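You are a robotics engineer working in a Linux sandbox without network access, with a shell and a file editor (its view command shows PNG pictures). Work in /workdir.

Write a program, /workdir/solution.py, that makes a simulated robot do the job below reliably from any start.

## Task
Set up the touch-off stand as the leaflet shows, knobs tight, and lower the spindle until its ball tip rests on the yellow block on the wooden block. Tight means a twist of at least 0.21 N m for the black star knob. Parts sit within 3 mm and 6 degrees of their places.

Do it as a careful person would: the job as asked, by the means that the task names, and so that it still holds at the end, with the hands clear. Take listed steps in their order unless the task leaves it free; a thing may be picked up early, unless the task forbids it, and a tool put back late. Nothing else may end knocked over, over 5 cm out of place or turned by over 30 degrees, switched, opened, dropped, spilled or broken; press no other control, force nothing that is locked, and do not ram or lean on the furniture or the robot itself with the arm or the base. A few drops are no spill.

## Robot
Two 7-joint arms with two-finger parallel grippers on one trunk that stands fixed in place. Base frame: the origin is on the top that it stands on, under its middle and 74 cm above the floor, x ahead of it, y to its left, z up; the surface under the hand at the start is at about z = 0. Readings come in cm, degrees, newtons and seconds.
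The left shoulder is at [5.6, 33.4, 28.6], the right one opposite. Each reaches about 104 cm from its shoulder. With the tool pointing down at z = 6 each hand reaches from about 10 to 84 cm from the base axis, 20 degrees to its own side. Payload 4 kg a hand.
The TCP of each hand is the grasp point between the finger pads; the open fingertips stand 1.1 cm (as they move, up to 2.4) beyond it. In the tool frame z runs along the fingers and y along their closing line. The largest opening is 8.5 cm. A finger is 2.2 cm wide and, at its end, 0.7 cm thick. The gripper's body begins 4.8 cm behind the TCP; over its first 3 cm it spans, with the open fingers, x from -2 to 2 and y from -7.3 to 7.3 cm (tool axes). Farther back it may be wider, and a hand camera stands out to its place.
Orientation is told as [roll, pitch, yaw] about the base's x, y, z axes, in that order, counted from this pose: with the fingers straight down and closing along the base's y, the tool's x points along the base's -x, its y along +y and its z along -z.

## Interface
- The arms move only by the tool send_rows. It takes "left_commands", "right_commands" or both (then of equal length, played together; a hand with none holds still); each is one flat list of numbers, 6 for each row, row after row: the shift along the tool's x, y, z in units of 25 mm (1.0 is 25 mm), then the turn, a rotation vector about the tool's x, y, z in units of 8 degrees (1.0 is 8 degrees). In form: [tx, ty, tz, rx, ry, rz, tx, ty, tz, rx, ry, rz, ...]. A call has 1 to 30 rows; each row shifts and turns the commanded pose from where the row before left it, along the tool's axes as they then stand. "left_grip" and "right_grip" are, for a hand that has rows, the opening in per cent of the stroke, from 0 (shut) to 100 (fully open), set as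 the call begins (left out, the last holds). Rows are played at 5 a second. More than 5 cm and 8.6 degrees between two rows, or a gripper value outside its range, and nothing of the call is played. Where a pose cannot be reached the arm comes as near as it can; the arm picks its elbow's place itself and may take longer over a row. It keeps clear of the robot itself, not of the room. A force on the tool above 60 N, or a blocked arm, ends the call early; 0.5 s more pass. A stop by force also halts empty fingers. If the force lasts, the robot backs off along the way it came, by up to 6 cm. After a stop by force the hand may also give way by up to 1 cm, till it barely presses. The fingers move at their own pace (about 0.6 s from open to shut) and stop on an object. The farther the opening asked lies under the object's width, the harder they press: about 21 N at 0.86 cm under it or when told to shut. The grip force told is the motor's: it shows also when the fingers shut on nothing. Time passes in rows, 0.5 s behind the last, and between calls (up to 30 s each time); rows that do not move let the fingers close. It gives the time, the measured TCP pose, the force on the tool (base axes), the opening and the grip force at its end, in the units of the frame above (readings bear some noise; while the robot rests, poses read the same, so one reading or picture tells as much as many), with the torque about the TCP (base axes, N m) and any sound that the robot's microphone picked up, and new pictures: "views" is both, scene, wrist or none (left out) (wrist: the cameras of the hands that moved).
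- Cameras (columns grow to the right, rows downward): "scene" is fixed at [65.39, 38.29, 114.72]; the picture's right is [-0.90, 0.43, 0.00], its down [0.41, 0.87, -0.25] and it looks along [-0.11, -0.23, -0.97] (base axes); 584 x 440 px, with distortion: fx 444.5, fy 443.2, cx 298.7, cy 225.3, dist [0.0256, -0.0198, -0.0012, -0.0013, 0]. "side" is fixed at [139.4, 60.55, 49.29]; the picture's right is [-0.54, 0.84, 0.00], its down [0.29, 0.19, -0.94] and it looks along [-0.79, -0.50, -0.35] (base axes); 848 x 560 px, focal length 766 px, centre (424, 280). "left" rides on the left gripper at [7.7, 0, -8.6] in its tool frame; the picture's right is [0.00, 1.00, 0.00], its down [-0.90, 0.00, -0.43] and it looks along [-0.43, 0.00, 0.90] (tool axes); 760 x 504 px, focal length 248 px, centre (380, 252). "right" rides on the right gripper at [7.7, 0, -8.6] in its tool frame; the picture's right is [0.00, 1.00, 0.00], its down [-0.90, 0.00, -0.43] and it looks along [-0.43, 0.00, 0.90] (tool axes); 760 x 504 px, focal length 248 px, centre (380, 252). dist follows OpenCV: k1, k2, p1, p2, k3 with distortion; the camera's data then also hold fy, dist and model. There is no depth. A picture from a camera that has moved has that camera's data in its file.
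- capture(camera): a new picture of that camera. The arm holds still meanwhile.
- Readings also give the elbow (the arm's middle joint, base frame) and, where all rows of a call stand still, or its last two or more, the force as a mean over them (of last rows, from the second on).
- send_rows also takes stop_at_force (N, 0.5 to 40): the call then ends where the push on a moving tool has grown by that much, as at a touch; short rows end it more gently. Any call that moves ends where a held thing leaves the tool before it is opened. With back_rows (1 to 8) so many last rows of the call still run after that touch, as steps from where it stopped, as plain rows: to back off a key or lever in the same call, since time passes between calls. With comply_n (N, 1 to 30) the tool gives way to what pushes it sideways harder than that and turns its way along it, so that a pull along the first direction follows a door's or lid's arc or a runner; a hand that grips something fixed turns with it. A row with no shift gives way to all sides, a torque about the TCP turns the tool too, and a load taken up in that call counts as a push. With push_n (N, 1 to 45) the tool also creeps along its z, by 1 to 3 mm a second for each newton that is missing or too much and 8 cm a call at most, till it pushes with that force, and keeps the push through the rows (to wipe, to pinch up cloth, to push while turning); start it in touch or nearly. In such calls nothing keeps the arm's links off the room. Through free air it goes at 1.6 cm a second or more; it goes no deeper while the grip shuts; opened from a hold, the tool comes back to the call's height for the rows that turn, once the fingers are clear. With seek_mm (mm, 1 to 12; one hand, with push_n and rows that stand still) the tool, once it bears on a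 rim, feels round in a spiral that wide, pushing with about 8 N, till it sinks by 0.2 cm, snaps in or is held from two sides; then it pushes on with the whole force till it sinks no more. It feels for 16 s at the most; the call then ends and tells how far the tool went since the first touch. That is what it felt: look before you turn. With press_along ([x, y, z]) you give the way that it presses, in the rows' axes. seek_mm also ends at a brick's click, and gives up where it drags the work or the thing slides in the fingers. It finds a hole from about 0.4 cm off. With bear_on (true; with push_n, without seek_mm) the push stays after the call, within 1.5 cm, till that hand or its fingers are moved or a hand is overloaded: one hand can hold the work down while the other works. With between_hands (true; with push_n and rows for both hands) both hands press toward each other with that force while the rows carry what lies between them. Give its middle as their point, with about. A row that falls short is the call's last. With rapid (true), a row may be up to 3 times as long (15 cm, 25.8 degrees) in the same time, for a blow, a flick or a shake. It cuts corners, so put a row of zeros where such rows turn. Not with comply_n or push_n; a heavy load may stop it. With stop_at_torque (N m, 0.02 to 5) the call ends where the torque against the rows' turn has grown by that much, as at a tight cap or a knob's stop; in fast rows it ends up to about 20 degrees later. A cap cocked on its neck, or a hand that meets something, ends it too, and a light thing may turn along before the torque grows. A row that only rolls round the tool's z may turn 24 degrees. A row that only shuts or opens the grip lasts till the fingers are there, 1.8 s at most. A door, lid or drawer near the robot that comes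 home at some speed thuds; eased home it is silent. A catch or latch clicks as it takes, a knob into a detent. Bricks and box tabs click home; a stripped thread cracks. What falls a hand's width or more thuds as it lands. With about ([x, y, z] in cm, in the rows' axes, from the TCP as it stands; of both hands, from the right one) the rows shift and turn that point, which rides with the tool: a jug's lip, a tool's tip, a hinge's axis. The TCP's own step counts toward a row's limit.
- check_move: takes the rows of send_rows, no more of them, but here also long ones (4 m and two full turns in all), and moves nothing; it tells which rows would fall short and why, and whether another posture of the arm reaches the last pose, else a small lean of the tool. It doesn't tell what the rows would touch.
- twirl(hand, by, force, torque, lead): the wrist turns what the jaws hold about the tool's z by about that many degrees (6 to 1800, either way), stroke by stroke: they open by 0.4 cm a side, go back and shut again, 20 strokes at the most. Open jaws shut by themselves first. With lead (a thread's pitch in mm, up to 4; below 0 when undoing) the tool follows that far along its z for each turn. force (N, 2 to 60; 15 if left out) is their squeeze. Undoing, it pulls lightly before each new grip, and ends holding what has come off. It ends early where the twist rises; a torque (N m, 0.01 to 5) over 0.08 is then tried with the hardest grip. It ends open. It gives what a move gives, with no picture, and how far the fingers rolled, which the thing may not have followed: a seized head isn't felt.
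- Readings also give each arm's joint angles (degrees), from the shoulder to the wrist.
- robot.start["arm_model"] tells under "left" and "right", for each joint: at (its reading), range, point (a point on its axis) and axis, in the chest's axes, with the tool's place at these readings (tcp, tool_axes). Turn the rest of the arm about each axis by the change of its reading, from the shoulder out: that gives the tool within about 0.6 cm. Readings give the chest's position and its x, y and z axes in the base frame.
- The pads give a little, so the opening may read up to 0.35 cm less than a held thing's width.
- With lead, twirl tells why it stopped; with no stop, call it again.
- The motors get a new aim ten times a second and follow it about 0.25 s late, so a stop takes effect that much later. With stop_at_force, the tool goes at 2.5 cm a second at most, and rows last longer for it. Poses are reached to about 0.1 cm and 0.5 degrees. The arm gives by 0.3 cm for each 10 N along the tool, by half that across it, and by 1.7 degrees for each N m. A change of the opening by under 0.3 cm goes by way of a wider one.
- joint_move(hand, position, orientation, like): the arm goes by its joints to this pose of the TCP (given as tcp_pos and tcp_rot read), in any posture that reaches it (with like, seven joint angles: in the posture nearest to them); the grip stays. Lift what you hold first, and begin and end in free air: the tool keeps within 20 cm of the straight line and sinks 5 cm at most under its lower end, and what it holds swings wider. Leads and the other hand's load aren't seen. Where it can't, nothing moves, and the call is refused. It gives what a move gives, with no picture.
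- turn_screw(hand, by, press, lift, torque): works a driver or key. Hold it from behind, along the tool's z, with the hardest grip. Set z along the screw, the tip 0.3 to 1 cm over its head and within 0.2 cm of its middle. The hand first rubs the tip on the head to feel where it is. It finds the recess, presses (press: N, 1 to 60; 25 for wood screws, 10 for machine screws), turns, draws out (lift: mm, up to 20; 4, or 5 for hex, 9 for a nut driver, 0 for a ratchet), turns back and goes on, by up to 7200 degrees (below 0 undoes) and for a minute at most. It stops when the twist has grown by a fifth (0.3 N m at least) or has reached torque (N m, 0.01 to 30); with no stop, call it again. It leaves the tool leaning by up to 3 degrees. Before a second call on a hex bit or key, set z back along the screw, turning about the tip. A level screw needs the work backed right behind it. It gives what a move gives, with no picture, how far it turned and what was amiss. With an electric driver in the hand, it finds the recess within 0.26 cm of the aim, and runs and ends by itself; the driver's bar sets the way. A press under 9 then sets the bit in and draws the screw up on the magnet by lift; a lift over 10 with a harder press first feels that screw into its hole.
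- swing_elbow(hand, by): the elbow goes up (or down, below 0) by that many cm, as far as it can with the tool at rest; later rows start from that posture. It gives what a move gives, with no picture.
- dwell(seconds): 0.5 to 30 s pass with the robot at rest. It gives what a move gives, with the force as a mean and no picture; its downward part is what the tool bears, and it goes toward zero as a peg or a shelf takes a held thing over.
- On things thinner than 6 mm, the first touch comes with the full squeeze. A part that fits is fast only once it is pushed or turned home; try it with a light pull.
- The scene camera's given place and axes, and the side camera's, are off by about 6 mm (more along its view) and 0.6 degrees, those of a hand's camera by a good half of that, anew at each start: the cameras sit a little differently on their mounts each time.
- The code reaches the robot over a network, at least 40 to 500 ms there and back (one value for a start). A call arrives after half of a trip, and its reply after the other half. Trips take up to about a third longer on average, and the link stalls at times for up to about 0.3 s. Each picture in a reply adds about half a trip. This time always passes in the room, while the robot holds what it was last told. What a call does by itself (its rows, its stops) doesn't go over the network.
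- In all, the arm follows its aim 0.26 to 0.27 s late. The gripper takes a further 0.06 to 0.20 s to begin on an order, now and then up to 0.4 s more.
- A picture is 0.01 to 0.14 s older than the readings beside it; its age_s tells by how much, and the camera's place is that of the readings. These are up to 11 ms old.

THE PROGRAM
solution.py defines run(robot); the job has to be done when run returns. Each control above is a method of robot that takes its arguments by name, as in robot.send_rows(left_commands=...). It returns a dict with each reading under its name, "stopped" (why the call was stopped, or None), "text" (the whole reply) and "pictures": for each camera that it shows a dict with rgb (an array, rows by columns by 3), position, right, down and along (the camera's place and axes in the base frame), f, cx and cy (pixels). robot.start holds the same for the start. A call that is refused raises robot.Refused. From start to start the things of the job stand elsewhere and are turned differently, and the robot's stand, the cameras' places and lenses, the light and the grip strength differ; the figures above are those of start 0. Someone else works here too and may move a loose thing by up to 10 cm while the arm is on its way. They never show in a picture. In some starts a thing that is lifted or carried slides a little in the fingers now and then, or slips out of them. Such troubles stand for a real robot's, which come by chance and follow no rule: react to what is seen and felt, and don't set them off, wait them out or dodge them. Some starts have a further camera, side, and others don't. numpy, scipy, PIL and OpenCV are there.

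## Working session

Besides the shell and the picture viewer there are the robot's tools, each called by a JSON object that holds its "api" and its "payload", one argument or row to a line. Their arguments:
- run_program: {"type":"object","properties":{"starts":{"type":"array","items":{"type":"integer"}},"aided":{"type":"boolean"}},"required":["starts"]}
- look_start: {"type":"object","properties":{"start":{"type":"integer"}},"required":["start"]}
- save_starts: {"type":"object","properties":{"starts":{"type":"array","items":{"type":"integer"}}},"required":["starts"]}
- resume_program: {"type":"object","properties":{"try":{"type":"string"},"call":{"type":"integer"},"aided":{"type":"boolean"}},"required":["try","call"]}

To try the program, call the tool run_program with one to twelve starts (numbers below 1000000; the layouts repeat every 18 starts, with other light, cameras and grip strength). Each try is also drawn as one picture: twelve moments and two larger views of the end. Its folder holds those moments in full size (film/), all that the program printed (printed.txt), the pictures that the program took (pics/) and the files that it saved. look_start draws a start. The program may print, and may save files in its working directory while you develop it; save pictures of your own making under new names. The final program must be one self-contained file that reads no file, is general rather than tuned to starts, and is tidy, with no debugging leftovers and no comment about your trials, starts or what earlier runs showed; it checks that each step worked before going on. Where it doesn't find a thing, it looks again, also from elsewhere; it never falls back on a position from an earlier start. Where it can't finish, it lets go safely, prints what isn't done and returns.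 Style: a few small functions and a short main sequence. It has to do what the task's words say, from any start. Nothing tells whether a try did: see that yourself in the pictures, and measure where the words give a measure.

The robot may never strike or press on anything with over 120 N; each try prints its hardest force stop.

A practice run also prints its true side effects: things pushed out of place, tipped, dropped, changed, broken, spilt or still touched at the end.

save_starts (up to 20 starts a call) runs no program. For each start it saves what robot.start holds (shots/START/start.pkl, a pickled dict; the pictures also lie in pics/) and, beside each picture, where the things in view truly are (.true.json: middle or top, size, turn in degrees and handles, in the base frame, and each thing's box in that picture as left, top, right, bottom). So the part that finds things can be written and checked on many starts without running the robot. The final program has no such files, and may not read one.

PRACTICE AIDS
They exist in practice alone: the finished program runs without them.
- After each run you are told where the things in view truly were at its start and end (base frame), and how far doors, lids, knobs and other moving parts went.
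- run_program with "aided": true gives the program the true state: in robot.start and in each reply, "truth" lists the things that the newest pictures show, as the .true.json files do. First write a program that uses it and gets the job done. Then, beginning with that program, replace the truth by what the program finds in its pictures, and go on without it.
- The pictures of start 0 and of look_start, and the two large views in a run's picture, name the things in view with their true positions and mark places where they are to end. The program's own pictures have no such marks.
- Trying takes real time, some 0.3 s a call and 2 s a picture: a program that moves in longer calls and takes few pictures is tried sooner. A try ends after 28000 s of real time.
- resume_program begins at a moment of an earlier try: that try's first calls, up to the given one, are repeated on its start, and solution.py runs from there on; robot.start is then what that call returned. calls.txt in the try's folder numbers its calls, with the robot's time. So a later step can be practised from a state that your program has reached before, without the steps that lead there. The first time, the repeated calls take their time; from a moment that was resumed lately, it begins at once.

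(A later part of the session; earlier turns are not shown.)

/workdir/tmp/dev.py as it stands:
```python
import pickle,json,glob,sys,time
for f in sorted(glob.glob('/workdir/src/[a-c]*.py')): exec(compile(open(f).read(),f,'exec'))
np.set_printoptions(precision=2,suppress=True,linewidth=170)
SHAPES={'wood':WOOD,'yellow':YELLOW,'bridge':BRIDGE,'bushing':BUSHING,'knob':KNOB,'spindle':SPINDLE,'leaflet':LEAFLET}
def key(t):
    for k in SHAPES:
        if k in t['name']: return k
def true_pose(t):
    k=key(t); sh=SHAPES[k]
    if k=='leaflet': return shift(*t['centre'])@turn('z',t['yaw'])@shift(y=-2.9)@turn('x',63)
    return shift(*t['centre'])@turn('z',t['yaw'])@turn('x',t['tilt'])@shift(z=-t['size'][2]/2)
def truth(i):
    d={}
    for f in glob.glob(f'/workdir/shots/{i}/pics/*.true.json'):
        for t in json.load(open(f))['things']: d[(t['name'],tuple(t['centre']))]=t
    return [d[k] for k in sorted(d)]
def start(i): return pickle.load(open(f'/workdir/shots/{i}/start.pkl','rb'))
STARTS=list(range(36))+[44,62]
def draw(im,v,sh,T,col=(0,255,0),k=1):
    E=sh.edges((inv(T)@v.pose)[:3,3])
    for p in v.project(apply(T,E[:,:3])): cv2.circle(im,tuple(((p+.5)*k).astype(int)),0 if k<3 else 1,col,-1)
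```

```bash
cd /workdir; cat lib0.py; cat lib1.py; cat solution.py
```

```text
import numpy as np, pickle
from scipy.spatial.transform import Rotation as Rot
R0=np.diag([-1.,1,-1])
def unit(v): v=np.array(v,float); return v/np.linalg.norm(v)
def R_of(rpy): return Rot.from_euler('xyz',rpy,degrees=True).as_matrix()@R0
def rpy_of(R): return Rot.from_matrix(R@R0).as_euler('xyz',degrees=True)
CAM_P=np.array([7.7,0,-8.6]); CAM_R=np.array([[0,1,0],[-.9022,0,-.4312],[-.4312,0,.9022]]).T
class Bot:
    def __init__(s,robot): s.r=robot; s.s=robot.start; s.log=[]
    def pose(s,h): return np.array(s.s[h+'_tcp_pos']),R_of(s.s[h+'_tcp_rot'])
    def rows(s,p0,R0_,p,R,step=3.5,ang=7.5):
        rv=Rot.from_matrix(R0_.T@R).as_rotvec()
        n=max(1,int(np.ceil(max(np.linalg.norm(p-p0)/step,np.degrees(np.linalg.norm(rv))/ang))))
        out=[];Rc=R0_
        for i in range(n):
            out.append(list(Rc.T@(p-p0)/n/2.5)+list(np.degrees(rv)/n/8))
            Rc=Rc@Rot.from_rotvec(rv/n).as_matrix()
        return out
    def go(s,h,p,R=None,grip=None,step=3.5,**kw):
        p0,Rc=s.pose(h); R=Rc if R is None else R; p=np.array(p,float)
        rows=s.rows(p0,Rc,p,R,step)
        if grip is not None: kw[h+'_grip']=grip
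        for i in range(0,len(rows),30):
            s.s=s.r.send_rows(**{h+'_commands':[float(x) for r in rows[i:i+30] for x in r]},**kw)
            if s.s['stopped']: print('STOP',s.s['stopped']); break
        p1,R1=s.pose(h)
        print(h,'go',p.round(2),'err',(p1-p).round(2),np.degrees(Rot.from_matrix(R1@R.T).as_rotvec()).round(2),'q',s.s[h+'_joint angles'],'F',s.s[h+'_contact_force'],'t',s.s['clock'])
    def jgo(s,h,p,R,like=None):
        kw={} if like is None else {'like':[float(x) for x in like]}
        s.s=s.r.joint_move(hand=h,position=[float(x) for x in p],orientation=[float(x) for x in rpy_of(R)],**kw)
        p1,R1=s.pose(h)
        print(h,'jgo',np.round(p,2),'err',(p1-p).round(2),np.degrees(Rot.from_matrix(R1@R.T).as_rotvec()).round(2),'q',s.s[h+'_joint angles'],'t',s.s['clock'])
    def snap(s,c,tag=''):
        r=s.r.capture(camera=c)
        s.log.append((tag,c,r['pictures'][c],{k:v for k,v in s.s.items() if k not in('pictures',)},r.get('truth')))
        return r
    def save(s): pickle.dump(s.log,open('log.pkl','wb'))
def cam_pose(eye,along,down):
    z=unit(along); x=unit(np.cross(down,z)); y=np.cross(z,x)
    R=np.array([x,y,z]).T@CAM_R.T
    u,_,v=np.linalg.svd(R); R=u@v
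    return np.array(eye)-R@CAM_P,R
def down(yaw): return R_of([0,0,yaw])

UPPER,FORE,HAND=42.08,31.44,30.95
SH={'left':np.array([6,33,28.57]),'right':np.array([6,-33,28.57])}
SG={'left':np.array([-1,1,1,1,1,1,1]),'right':np.array([1,1,-1,1,-1,1,-1])}
LIM=np.radians([175,126,175,145,175,117,175])
def Rz(a):
    a=np.asarray(a,float);c,s,o=np.cos(a),np.sin(a),0*a
    return np.stack([c,-s,o,s,c,o,o,o,o+1],-1).reshape(*a.shape,3,3)
def Ry(a):
    a=np.asarray(a,float);c,s,o=np.cos(a),np.sin(a),0*a
    return np.stack([c,o,s,o,o+1,o,-s,o,c],-1).reshape(*a.shape,3,3)
def zyz(R,s):
    return np.array([np.arctan2(s*R[1,2],s*R[0,2]),s*np.arccos(np.clip(R[2,2],-1,1)),np.arctan2(s*R[2,1],-s*R[2,0])])
def iks(h,p,R,sw=(0,20,-20,40,-40)):
    w=p-R[:,2]*HAND-SH[h];d=np.linalg.norm(w);c=(d*d-UPPER**2-FORE**2)/(2*UPPER*FORE)
    if abs(c)>1: return []
    t4=np.arccos(c);al=np.arctan2(FORE*np.sin(t4),UPPER+FORE*c);out=[]
    for s in np.radians(sw):
        U=Rz(np.arctan2(w[1],w[0]))@Ry(np.arccos(w[2]/d))@Rz(s)@Ry(-al)
        W=(U@Ry(t4)).T@R@np.diag([-1,-1,1])
        for a in (1,-1):
            for b in (1,-1):
                t=np.r_[zyz(U,a),t4,zyz(W,b)]
                if (abs(t)<LIM-.05).all(): out.append((abs(s),np.degrees(t)*SG[h]))
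    return out
def jg(b,h,p,R):
    p=np.array(p,float);q0=np.array(b.s[h+'_joint angles'])
    c=iks(h,p,R)
    if not c: print('no ik',p); return False
    q=min(c,key=lambda x:x[0]*200+abs(x[1]-q0)@[1,1,1,1,1,1,.3])[1]
    try: b.jgo(h,p,R,q); print('   like',q.round(1))
    except Exception as e: print('REFUSED',e); return False
    if b.s['stopped']: print(b.s['stopped'])
    return True
import time,pickle
exec(open('/workdir/src/a_geom.py').read())
from lib0 import iks,rpy_of,R_of
DOWN=np.diag([-1.,1,-1,1])
def ext(w): return 1.1+np.sqrt(5.75**2-(3.7-(8.5-w)/2)**2)-4.4
class H:
    def __init__(s,robot,h,log): s.r,s.h,s.s,s.log=robot,h,robot.start,log; s.cmd=s.pose(); s.t0=time.time()
    def pose(s):
        T=shift(*s.s[s.h+'_tcp_pos']); T[:3,:3]=R_of(s.s[s.h+'_tcp_rot']); return T
    def rep(s,tag):
        e=step_of(inv(s.cmd)@s.pose()); h=s.h
        print(f"{tag:10s} t{s.s['clock']:.0f}/{time.time()-s.t0:.0f} p{s.s[h+'_tcp_pos']} e{e.round(2).tolist()} q{np.round(s.s[h+'_joint angles']).astype(int).tolist()} F{s.s[h+'_contact_force']} M{s.s[h+'_moment']} w{s.s[h+'_grip_width']}/{s.s[h+'_gripper_force']}",s.s['stopped'] or '',[l for l in s.s['text'].split('\n') if ':' not in l or 'sound' in l or 'heard' in l] or '')
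    def go(s,T,tag='',w=None,step=4.,ang=8.,rest=0,**kw):
        st=step_of(inv(s.cmd)@T); n=max(1,int(np.ceil(max(norm(st[:3])/step,norm(st[3:])/ang))))
        P=[s.cmd@motion(st*i/n) for i in range(n+1)]
        rows=[step_of(inv(a)@b)/[2.5,2.5,2.5,8,8,8] for a,b in zip(P,P[1:])]+[np.zeros(6)]*rest
        if w is not None: kw[s.h+'_grip']=w/8.5*100
        s.cmd=T
        for i in range(0,len(rows),30):
            s.s=s.r.send_rows(**{s.h+'_commands':np.ravel(rows[i:i+30]).tolist()},**kw)
            if s.s['stopped']: break
        if tag or s.s['stopped']: s.rep(tag)
        if s.s['stopped']: s.cmd=s.pose()
        elif norm(step_of(inv(s.cmd)@s.pose())[:3])>.8: s.rep('SHORT'); raise SystemExit
    def jgo(s,T,tag=''):
        q0=np.array(s.s[s.h+'_joint angles']); q=min(iks(s.h,T[:3,3],T[:3,:3]),key=lambda x:x[0]*400+abs(x[1]-q0)@[1,1,1,1,1,1,.3]+2000*(x[1][1]<0 and abs(x[1][0])>100)+300*(abs(x[1][4])>100))[1]
        s.s=s.r.joint_move(hand=s.h,position=T[:3,3].tolist(),orientation=rpy_of(T[:3,:3]).tolist(),like=q.tolist()); s.cmd=T; s.rep(tag)
    def snap(s,tag,c=None):
        r=s.r.capture(camera=c or s.h); s.log.append((tag,c or s.h,r['pictures'][c or s.h],{k:v for k,v in s.s.items() if k!='pictures'},r.get('truth')))
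        pickle.dump(s.log,open('log.pkl','wb')); return r.get('truth')
import sys; sys.path.insert(0,'/workdir')
from lib1 import *
def run(robot):
    log=[]
    h=H(robot,'right',log); S=shift(59.97,-9.53)
    h.cmd=shift(59.97,-9.53,20)@turn('z',180)@DOWN
    def up(T,z): T=T.copy(); T[2,3]=z; return T
    def show(tag,key):
        print('   ',[(t['centre'],t['yaw'],t['tilt']) for t in h.snap(tag) if key in t['name']])
    def pick(G,w,key,z=20):
        h.jgo(up(G,z)); h.go(shift(z=3)@G,w=min(8.5,w+2)); h.go(G,'at '+key,step=1,stop_at_force=10)
        h.go(G,'shut',w=0); h.go(up(G,z),'lift',rest=2); show('lift '+key,key)
    def probe(seat,g,key,hov,offs,seek=True):
        for dx,dy,a in offs:
            P=S@shift(dx,dy)@seat@turn('z',a)@g
            h.go(shift(z=hov+1)@P,step=2); h.go(shift(z=hov)@P,step=.3)
            P0=S@seat@g
            print('OFF',key,dx,dy,a,'hover d',(h.pose()[:3,3]-P0[:3,3]).round(2))
            h.go(shift(z=-.4)@P,step=.25,stop_at_force=5); d=(h.pose()[:3,3]-P0[:3,3]); print('    d',d.round(2))
            if d[2]>.3 and seek:
                h.s=robot.send_rows(right_commands=[0]*6*3,push_n=8,seek_mm=4); h.cmd=h.pose(); h.rep('seek'); print('    SEEK d',(h.pose()[:3,3]-P0[:3,3]).round(2)); print(h.s['text'].split('\n')[-2:])
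            show('probe',key)
            if (dx,dy,a)!=offs[-1]: h.go(shift(z=hov+1-(h.cmd[2,3]-P0[2,3]))@h.cmd,step=1)
    def release(w,key,z=22): h.go(h.cmd,'open',w=min(8.5,w+1.5)); h.go(up(h.cmd,z)); show('done '+key,key)
    g=shift(0,0,.8+ext(4))@turn('z',180)@DOWN
    probe(shift(z=5),g,'yellow',1,[(0,0,0),(.12,0,0),(-.22,0,0),(0,.12,0),(0,-.22,0),(0,0,3),(.2,.2,1.5),(0,0,0)]); release(4,'yellow')
    g=shift(0,0,.25+ext(5.4))@turn('z',180)@DOWN
    pick(shift(29.3,-8.9)@turn('z',98)@g,5.4,'bridge',22); h.jgo(up(S@g,22))
    probe(shift(z=11.7),g,'bridge',3,[(0,0,0),(.15,0,0),(0,.2,0),(0,0,1.2),(-.4,0,0),(0,0,0)]); release(5.4,'bridge')
    g=shift(0,0,1.8+ext(5.1))@turn('z',180)@DOWN
    pick(shift(58.6,-24.1)@g,5.1,'bushing',22); h.jgo(up(S@g,22))
    probe(shift(z=11.6),g,'bushing',2,[(0,0,0),(.15,0,0),(0,.25,0),(0,0,0)]); release(5.1,'bushing')
    g=shift(0,0,1.1+ext(3))@turn('z',180)@DOWN
    pick(shift(65,1.15)@turn('z',-3)@g,3,'knob',22); h.jgo(up(S@shift(-8.8)@g,22))
    probe(shift(-8.8,0,14.1),g,'knob',.8,[(0,0,0),(.1,0,0),(0,.2,0),(-.3,0,0),(0.15,0.1,0)],False)
    h.s=robot.twirl(hand='right',by=360,lead=1.25,torque=.3,force=20); print(h.s['text'].split('\n')[-3:]); h.rep('twirl'); h.cmd=h.pose(); show('twirl','knob')
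    h.go(up(h.cmd,24),w=5)
    X=shift(68.48,-19.24,1.83)@turn('z',-4)@turn('y',90)@shift(z=-6.4)
    c=apply(X,np.array([[0,0,9.0]]))[0]
    G=shift(c[0],c[1],2.6)@turn('z',-4)@DOWN
    pick(G,3.7,'spindle',16)
    g=inv(X)@G
    P=[S@shift(z=7.4)@turn('z',a)@g for a in range(0,360,10)]
    P=max(P,key=lambda T:T[:3,2]@[.17,.98,0])
    h.go(shift(-10,-3,10)@h.cmd); h.go(up(P,32),'turned'); show('turned','spindle')
    h.go(shift(z=7.5)@P,'over',step=1); show('over','spindle')
    h.go(shift(z=5)@P,'in',step=.5,stop_at_force=8); show('in','spindle')
    h.go(shift(z=-.6)@P,'down',step=.4,stop_at_force=6); print('    d',(h.pose()[:3,3]-P[:3,3]).round(2)); show('down','spindle')
    h.go(h.cmd,'open',w=5.5); h.go(h.cmd@shift(z=-8)); show('done','spindle'); h.go(up(h.cmd,30))
```

View /workdir/start0/pics/000_scene.png

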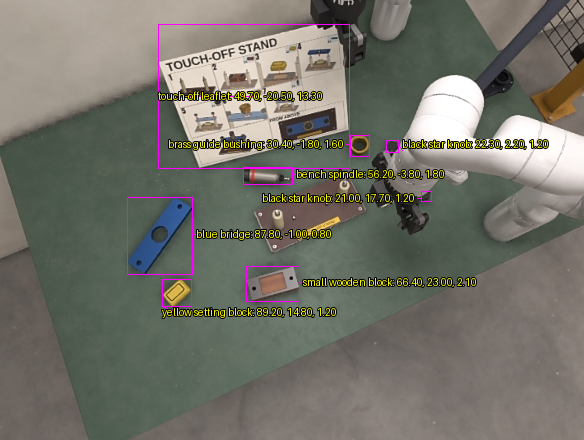

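View /workdir/start0/pics/000_side.png

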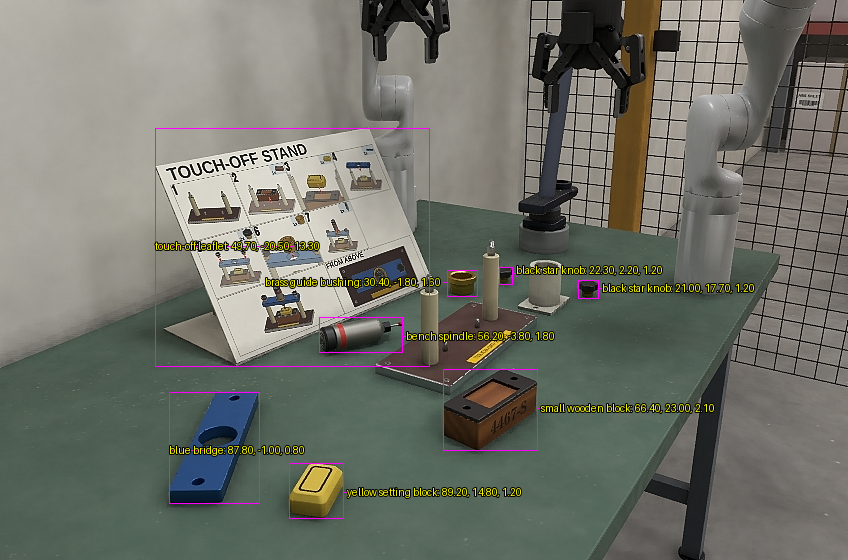

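```bash
cd /workdir; cat > tmp/list.py <<'E'
exec(open('/workdir/tmp/dev.py').read())
for i in range(18):
    s=start(i)
    print(i, list(s['pictures']), s['left_tcp_pos'], s['right_tcp_pos'])
    for t in truth(i): print('    ',t['name'][:30].ljust(30),t['centre'],t.get('yaw'),t.get('tilt'),t.get('size'))
E
python tmp/list.py
```

```text
0 ['scene', 'right', 'left', 'side'] [40.1, 22.49, 34.62] [36.63, -8.64, 40.12]
     bench spindle                  [56.2, -3.8, 1.8] -120.0 90 [3.7, 3.7, 12.8]
     black star knob                [21.0, 17.7, 1.2] 110.0 0 [3.2, 3.0, 2.4]
     black star knob                [22.3, 2.2, 1.2] 134.0 0 [3.2, 3.0, 2.4]
     blue bridge                    [87.8, -1.0, 0.8] 34.0 0 [20.6, 5.4, 1.6]
     brass guide bushing            [30.4, -1.8, 1.6] 175.0 0 [5.1, 5.1, 3.1]
     small wooden block             [66.4, 23.0, 2.1] -9.0 0 [12.0, 5.4, 4.1]
     touch-off leaflet              [49.7, -20.5, 13.3] 171.0 0 [42.0, 19.3, 26.5]
     yellow setting block           [89.2, 14.8, 1.2] 20.0 0 [6.0, 4.0, 2.4]
1 ['scene', 'right', 'left', 'side'] [42.79, 33.53, 32.79] [45.16, -8.64, 32.47]
     bench spindle                  [48.8, 7.2, 3.2] 5.0 90 [3.7, 3.7, 12.8]
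     black star knob                [16.7, 4.3, 1.2] -66.0 0 [3.2, 3.0, 2.4]
     black star knob                [23.6, 22.7, 1.2] 100.0 0 [3.2, 3.0, 2.4]
     blue bridge                    [85.5, 0.1, 0.8] -102.0 0 [20.6, 5.4, 1.6]
     brass guide bushing            [20.7, -10.8, 1.6] -16.0 0 [5.1, 5.1, 3.1]
     small wooden block             [68.0, 20.1, 2.1] 66.0 0 [12.0, 5.4, 4.1]
     touch-off leaflet              [54.8, -19.5, 13.3] -175.0 0 [42.0, 19.3, 26.5]
     yellow setting block           [83.3, 27.1, 1.2] -65.0 0 [6.0, 4.0, 2.4]
2 ['scene', 'right', 'left', 'side'] [42.68, 33.59, 35.7] [36.57, -8.72, 34.83]
     bench spindle                  [59.3, -2.0, 1.8] 66.0 90 [3.7, 3.7, 12.8]
     black star knob                [17.9, 23.0, 1.2] 118.0 0 [3.2, 3.0, 2.4]
     black star knob                [30.9, 4.5, 1.2] 91.0 0 [3.2, 3.0, 2.4]
     blue bridge                    [88.9, 18.7, 0.8] -14.0 0 [20.6, 5.4, 1.6]
     brass guide bushing            [37.7, 22.0, 1.6] -171.0 0 [5.1, 5.1, 3.1]
     small wooden block             [69.3, 16.1, 2.1] 80.0 0 [12.0, 5.4, 4.1]
     touch-off leaflet              [47.0, -17.9, 13.3] 178.0 0 [42.0, 19.3, 26.5]
     yellow setting block           [54.1, 21.6, 1.2] -165.0 0 [6.0, 4.0, 2.4]
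3 ['scene', 'right', 'left', 'side'] [36.59, 8.74, 36.35] [37.25, -27.0, 33.37]
     bench spindle                  [68.5, -19.2, 1.8] 86.0 90 [3.7, 3.7, 12.8]
     black star knob                [65.0, 1.2, 1.2] -3.0 0 [3.2, 3.0, 2.4]
     black star knob                [96.4, 0.3, 1.2] -19.0 0 [3.2, 3.0, 2.4]
     blue bridge                    [29.3, -8.9, 0.8] 98.0 0 [20.6, 5.4, 1.6]
     brass guide bushing            [58.6, -24.1, 1.6] -4.0 0 [5.1, 5.1, 3.1]
     small wooden block             [53.7, -32.7, 2.1] -176.0 0 [12.0, 5.4, 4.1]
     touch-off leaflet              [58.9, 16.6, 13.3] 2.0 0 [42.0, 19.3, 26.5]
     yellow setting block           [54.2, 1.3, 1.2] -14.0 0 [6.0, 4.0, 2.4]
4 ['scene', 'right', 'left', 'side'] [45.96, -1.47, 39.83] [41.99, -47.54, 31.64]
     bench spindle                  [73.3, -31.7, 1.8] 44.0 90 [3.7, 3.7, 12.8]
     black star knob                [65.7, -20.3, 1.2] -151.0 0 [3.2, 3.0, 2.4]
     black star knob                [96.3, -2.9, 1.2] -145.0 0 [3.2, 3.0, 2.4]
     blue bridge                    [38.0, -28.0, 0.8] 11.0 0 [20.6, 5.4, 1.6]
     brass guide bushing            [93.8, 4.6, 1.6] 70.0 0 [5.1, 5.1, 3.1]
     small wooden block             [31.0, -11.7, 2.1] 106.0 0 [12.0, 5.4, 4.1]
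     touch-off leaflet              [55.4, 19.1, 13.3] 17.0 0 [42.0, 19.3, 26.5]
     yellow setting block           [24.7, 5.5, 1.2] 166.0 0 [6.0, 4.0, 2.4]
5 ['scene', 'right', 'left', 'side'] [53.81, 7.55, 32.16] [33.66, -31.29, 41.09]
     bench spindle                  [52.4, -22.1, 1.8] 60.0 90 [3.7, 3.7, 12.8]
     black star knob                [74.2, 0.2, 1.2] -159.0 0 [3.2, 3.0, 2.4]
     black star knob                [94.2, -7.2, 1.2] -51.0 0 [3.2, 3.0, 2.4]
     blue bridge                    [18.9, -7.2, 0.8] 2.0 0 [20.6, 5.4, 1.6]
     brass guide bushing            [64.2, 1.7, 1.6] -126.0 0 [5.1, 5.1, 3.1]
     small wooden block             [34.3, -23.3, 2.1] -157.0 0 [12.0, 5.4, 4.1]
     touch-off leaflet              [44.4, 21.2, 13.3] 4.0 0 [42.0, 19.3, 26.5]
     yellow setting block           [24.6, -33.3, 1.2] -11.0 0 [6.0, 4.0, 2.4]
6 ['scene', 'right', 'left', 'side'] [45.85, 3.53, 38.64] [35.39, -29.37, 36.56]
     bench spindle                  [76.7, -1.6, 1.8] -147.0 90 [3.7, 3.7, 12.8]
     black star knob                [63.5, -22.0, 1.2] -31.0 0 [3.2, 3.0, 2.4]
     black star knob                [72.9, -22.1, 1.2] 172.0 0 [3.2, 3.0, 2.4]
     blue bridge                    [22.9, -23.6, 0.8] -106.0 0 [20.6, 5.4, 1.6]
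     brass guide bushing            [40.7, -5.8, 1.6] -32.0 0 [5.1, 5.1, 3.1]
     small wooden block             [52.5, -22.2, 2.1] 168.0 0 [12.0, 5.4, 4.1]
     touch-off leaflet              [53.0, 17.4, 13.3] -1.0 0 [42.0, 19.3, 26.5]
     yellow setting block           [38.4, -21.4, 1.2] -90.0 0 [6.0, 4.0, 2.4]
7 ['scene', 'right', 'left', 'side'] [46.76, 27.7, 33.12] [36.95, -7.06, 33.24]
     bench spindle                  [54.6, 20.1, 1.8] 146.0 90 [3.7, 3.7, 12.8]
     black star knob                [16.0, 13.4, 1.2] 85.0 0 [3.2, 3.0, 2.4]
     black star knob                [39.4, -0.5, 1.2] -14.0 0 [3.2, 3.0, 2.4]
     blue bridge                    [90.6, 4.1, 0.8] 130.0 0 [20.6, 5.4, 1.6]
     brass guide bushing            [19.2, -0.8, 1.6] 118.0 0 [5.1, 5.1, 3.1]
     small wooden block             [67.4, 18.6, 2.1] -100.0 0 [12.0, 5.4, 4.1]
     touch-off leaflet              [56.3, -14.2, 13.3] 180.0 0 [42.0, 19.3, 26.5]
     yellow setting block           [70.0, 32.9, 1.2] 139.0 0 [6.0, 4.0, 2.4]
8 ['scene', 'right', 'left', 'side'] [35.61, 12.09, 37.04] [32.28, -19.29, 39.81]
     bench spindle                  [62.1, 6.0, 1.8] 65.0 90 [3.7, 3.7, 12.8]
     black star knob                [67.0, 7.2, 1.5] -152.0 91 [3.2, 3.0, 2.4]
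     black star knob                [83.7, -4.2, 1.2] 34.0 0 [3.2, 3.0, 2.4]
     blue bridge                    [37.8, -15.3, 0.8] 123.0 0 [20.6, 5.4, 1.6]
     brass guide bushing            [92.3, -6.5, 1.6] 163.0 0 [5.1, 5.1, 3.1]
     small wooden block             [68.1, -22.8, 2.1] 4.0 0 [12.0, 5.4, 4.1]
     touch-off leaflet              [64.2, 19.1, 13.3] -9.0 0 [42.0, 19.3, 26.5]
     yellow setting block           [22.2, -18.6, 1.2] -1.0 0 [6.0, 4.0, 2.4]
9 ['scene', 'right', 'left', 'side'] [41.03, 35.65, 36.19] [37.54, 2.32, 33.35]
     bench spindle                  [38.2, 1.6, 1.8] -141.0 90 [3.7, 3.7, 12.8]
     black star knob                [28.6, -15.9, 1.2] -147.0 0 [3.2, 3.0, 2.4]
     black star knob                [34.2, -22.9, 1.2] -142.0 0 [3.2, 3.0, 2.4]
     blue bridge                    [27.4, 28.1, 0.8] -164.0 0 [20.6, 5.4, 1.6]
     brass guide bushing            [9.7, -4.2, 1.6] -166.0 0 [5.1, 5.1, 3.1]
     small wooden block             [35.5, 52.1, 2.1] -149.0 0 [12.0, 5.4, 4.1]
     touch-off leaflet              [55.7, 7.8, 13.3] -82.0 0 [42.0, 19.3, 26.5]
     yellow setting block           [16.3, 43.1, 1.2] -134.0 0 [6.0, 4.0, 2.4]
10 ['scene', 'right', 'left', 'side'] [37.09, 27.2, 34.16] [45.2, -8.42, 30.32]
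     bench spindle                  [38.2, 22.5, 1.8] -149.0 90 [3.7, 3.7, 12.8]
     black star knob                [9.8, 7.8, 1.2] 106.0 0 [3.2, 3.0, 2.4]
     black star knob                [26.6, 1.9, 1.2] -68.0 0 [3.2, 3.0, 2.4]
     blue bridge                    [91.9, 6.7, 0.8] 68.0 0 [20.6, 5.4, 1.6]
     brass guide bushing            [18.1, 11.7, 1.6] -120.0 0 [5.1, 5.1, 3.1]
     small wooden block             [66.4, 24.3, 2.1] 29.0 0 [12.0, 5.4, 4.1]
     touch-off leaflet              [43.9, -20.6, 13.3] 169.0 0 [42.0, 19.3, 26.5]
     yellow setting block           [80.6, 23.5, 1.2] -111.0 0 [6.0, 4.0, 2.4]
11 ['scene', 'right', 'left', 'side'] [44.27, 12.49, 33.15] [47.0, -27.3, 34.37]
     bench spindle                  [14.5, -14.7, 1.8] -135.0 90 [3.7, 3.7, 12.8]
     black star knob                [34.5, -40.4, 1.2] 173.0 0 [3.2, 3.0, 2.4]
     black star knob                [37.9, -19.0, 1.2] -31.0 0 [3.2, 3.0, 2.4]
     blue bridge                    [44.1, 14.3, 0.8] 0.0 0 [20.6, 5.4, 1.6]
     brass guide bushing            [17.5, -49.2, 1.6] -18.0 0 [5.1, 5.1, 3.1]
     small wooden block             [22.5, 6.3, 2.1] 159.0 0 [12.0, 5.4, 4.1]
     touch-off leaflet              [54.8, -18.3, 13.3] -94.0 0 [42.0, 19.3, 26.5]
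     yellow setting block           [6.7, 9.6, 1.2] 32.0 0 [6.0, 4.0, 2.4]
12 ['scene', 'right', 'left', 'side'] [50.42, 37.28, 30.8] [36.78, -7.92, 34.98]
     bench spindle                  [13.3, 15.6, 1.8] -113.0 90 [3.7, 3.7, 12.8]
     black star knob                [25.6, 5.4, 1.2] -99.0 0 [3.2, 3.0, 2.4]
     black star knob                [31.4, -6.2, 1.2] 36.0 0 [3.2, 3.0, 2.4]
     blue bridge                    [88.4, 0.0, 0.8] -67.0 0 [20.6, 5.4, 1.6]
     brass guide bushing            [17.6, -1.6, 1.6] -17.0 0 [5.1, 5.1, 3.1]
     small wooden block             [72.5, 25.2, 2.1] 117.0 0 [12.0, 5.4, 4.1]
     touch-off leaflet              [55.5, -20.1, 13.3] 179.0 0 [42.0, 19.3, 26.5]
     yellow setting block           [74.6, 11.9, 1.2] -25.0 0 [6.0, 4.0, 2.4]
13 ['scene', 'right', 'left', 'side'] [42.7, 45.94, 32.88] [37.51, 2.91, 35.43]
     bench spindle                  [8.4, 15.6, 1.8] 93.0 90 [3.7, 3.7, 12.8]
     black star knob                [15.0, -8.2, 1.2] -32.0 0 [3.2, 3.0, 2.4]
     black star knob                [36.7, -19.2, 1.2] 104.0 0 [3.2, 3.0, 2.4]
     blue bridge                    [39.5, 44.2, 0.8] 72.0 0 [20.6, 5.4, 1.6]
     brass guide bushing            [11.9, 1.1, 1.6] 145.0 0 [5.1, 5.1, 3.1]
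     small wooden block             [22.6, 33.1, 2.1] -35.0 0 [12.0, 5.4, 4.1]
     touch-off leaflet              [48.8, 9.5, 13.3] -87.0 0 [42.0, 19.3, 26.5]
     yellow setting block           [24.5, 44.1, 1.2] 141.0 0 [6.0, 4.0, 2.4]
14 ['scene', 'right', 'left', 'side'] [53.78, 7.76, 30.27] [32.76, -18.49, 40.14]
     bench spindle                  [37.3, -22.4, 1.8] 138.0 90 [3.7, 3.7, 12.8]
     black star knob                [13.8, -1.4, 1.2] 141.0 0 [3.2, 3.0, 2.4]
     black star knob                [25.3, -41.7, 1.2] 144.0 0 [3.2, 3.0, 2.4]
     blue bridge                    [36.2, 28.8, 0.8] -24.0 0 [20.6, 5.4, 1.6]
     brass guide bushing            [34.7, -40.8, 1.6] -125.0 0 [5.1, 5.1, 3.1]
     small wooden block             [6.8, 13.0, 2.1] 163.0 0 [12.0, 5.4, 4.1]
     touch-off leaflet              [52.5, -2.4, 13.3] -96.0 0 [42.0, 19.3, 26.5]
     yellow setting block           [19.6, 16.5, 1.2] 14.0 0 [6.0, 4.0, 2.4]
15 ['scene', 'right', 'left', 'side'] [42.79, 33.54, 31.11] [45.91, -2.53, 36.18]
     bench spindle                  [19.9, -29.9, 1.8] 128.0 90 [3.7, 3.7, 12.8]
     black star knob                [14.3, -14.6, 1.2] 150.0 0 [3.2, 3.0, 2.4]
     black star knob                [29.5, -32.7, 1.2] -173.0 0 [3.2, 3.0, 2.4]
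     blue bridge                    [29.6, 34.0, 0.8] 112.0 0 [20.6, 5.4, 1.6]
     brass guide bushing            [36.1, 6.2, 1.6] 81.0 0 [5.1, 5.1, 3.1]
     small wooden block             [20.7, 54.0, 2.1] 7.0 0 [12.0, 5.4, 4.1]
     touch-off leaflet              [51.9, 3.7, 13.3] -93.0 0 [42.0, 19.3, 26.5]
     yellow setting block           [14.6, 21.4, 1.2] -162.0 0 [6.0, 4.0, 2.4]
16 ['scene', 'right', 'left', 'side'] [44.97, 9.57, 31.72] [37.57, -26.55, 33.46]
     bench spindle                  [65.1, -0.6, 2.1] 151.0 92 [3.7, 3.7, 12.8]
     black star knob                [55.3, 3.2, 1.2] -72.0 0 [3.2, 3.0, 2.4]
     black star knob                [96.2, 0.3, 1.2] 120.0 0 [3.2, 3.0, 2.4]
     blue bridge                    [28.7, -2.8, 0.8] 174.0 0 [20.6, 5.4, 1.6]
     brass guide bushing            [65.6, -21.6, 1.6] 99.0 0 [5.1, 5.1, 3.1]
     small wooden block             [48.2, -32.6, 2.1] -132.0 0 [12.0, 5.4, 4.1]
     touch-off leaflet              [54.9, 19.2, 13.3] -5.0 0 [42.0, 19.3, 26.5]
     yellow setting block           [29.6, -22.7, 1.2] -111.0 0 [6.0, 4.0, 2.4]
17 ['scene', 'right', 'left', 'side'] [52.61, 38.78, 30.51] [36.18, -10.2, 34.58]
     bench spindle                  [-0.1, 12.9, 1.8] -175.0 90 [3.7, 3.7, 12.8]
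     black star knob                [25.8, 22.1, 1.2] -156.0 0 [3.2, 3.0, 2.4]
     black star knob                [39.8, 22.8, 1.2] -137.0 0 [3.2, 3.0, 2.4]
     blue bridge                    [79.4, -1.1, 0.8] 134.0 0 [20.6, 5.4, 1.6]
     brass guide bushing            [20.6, 6.7, 1.6] -119.0 0 [5.1, 5.1, 3.1]
     small wooden block             [47.5, -1.6, 2.1] 3.0 0 [12.0, 5.4, 4.1]
     touch-off leaflet              [41.2, -21.7, 13.3] 168.0 0 [42.0, 19.3, 26.5]
     yellow setting block           [58.7, 26.2, 1.2] -47.0 0 [6.0, 4.0, 2.4]
```

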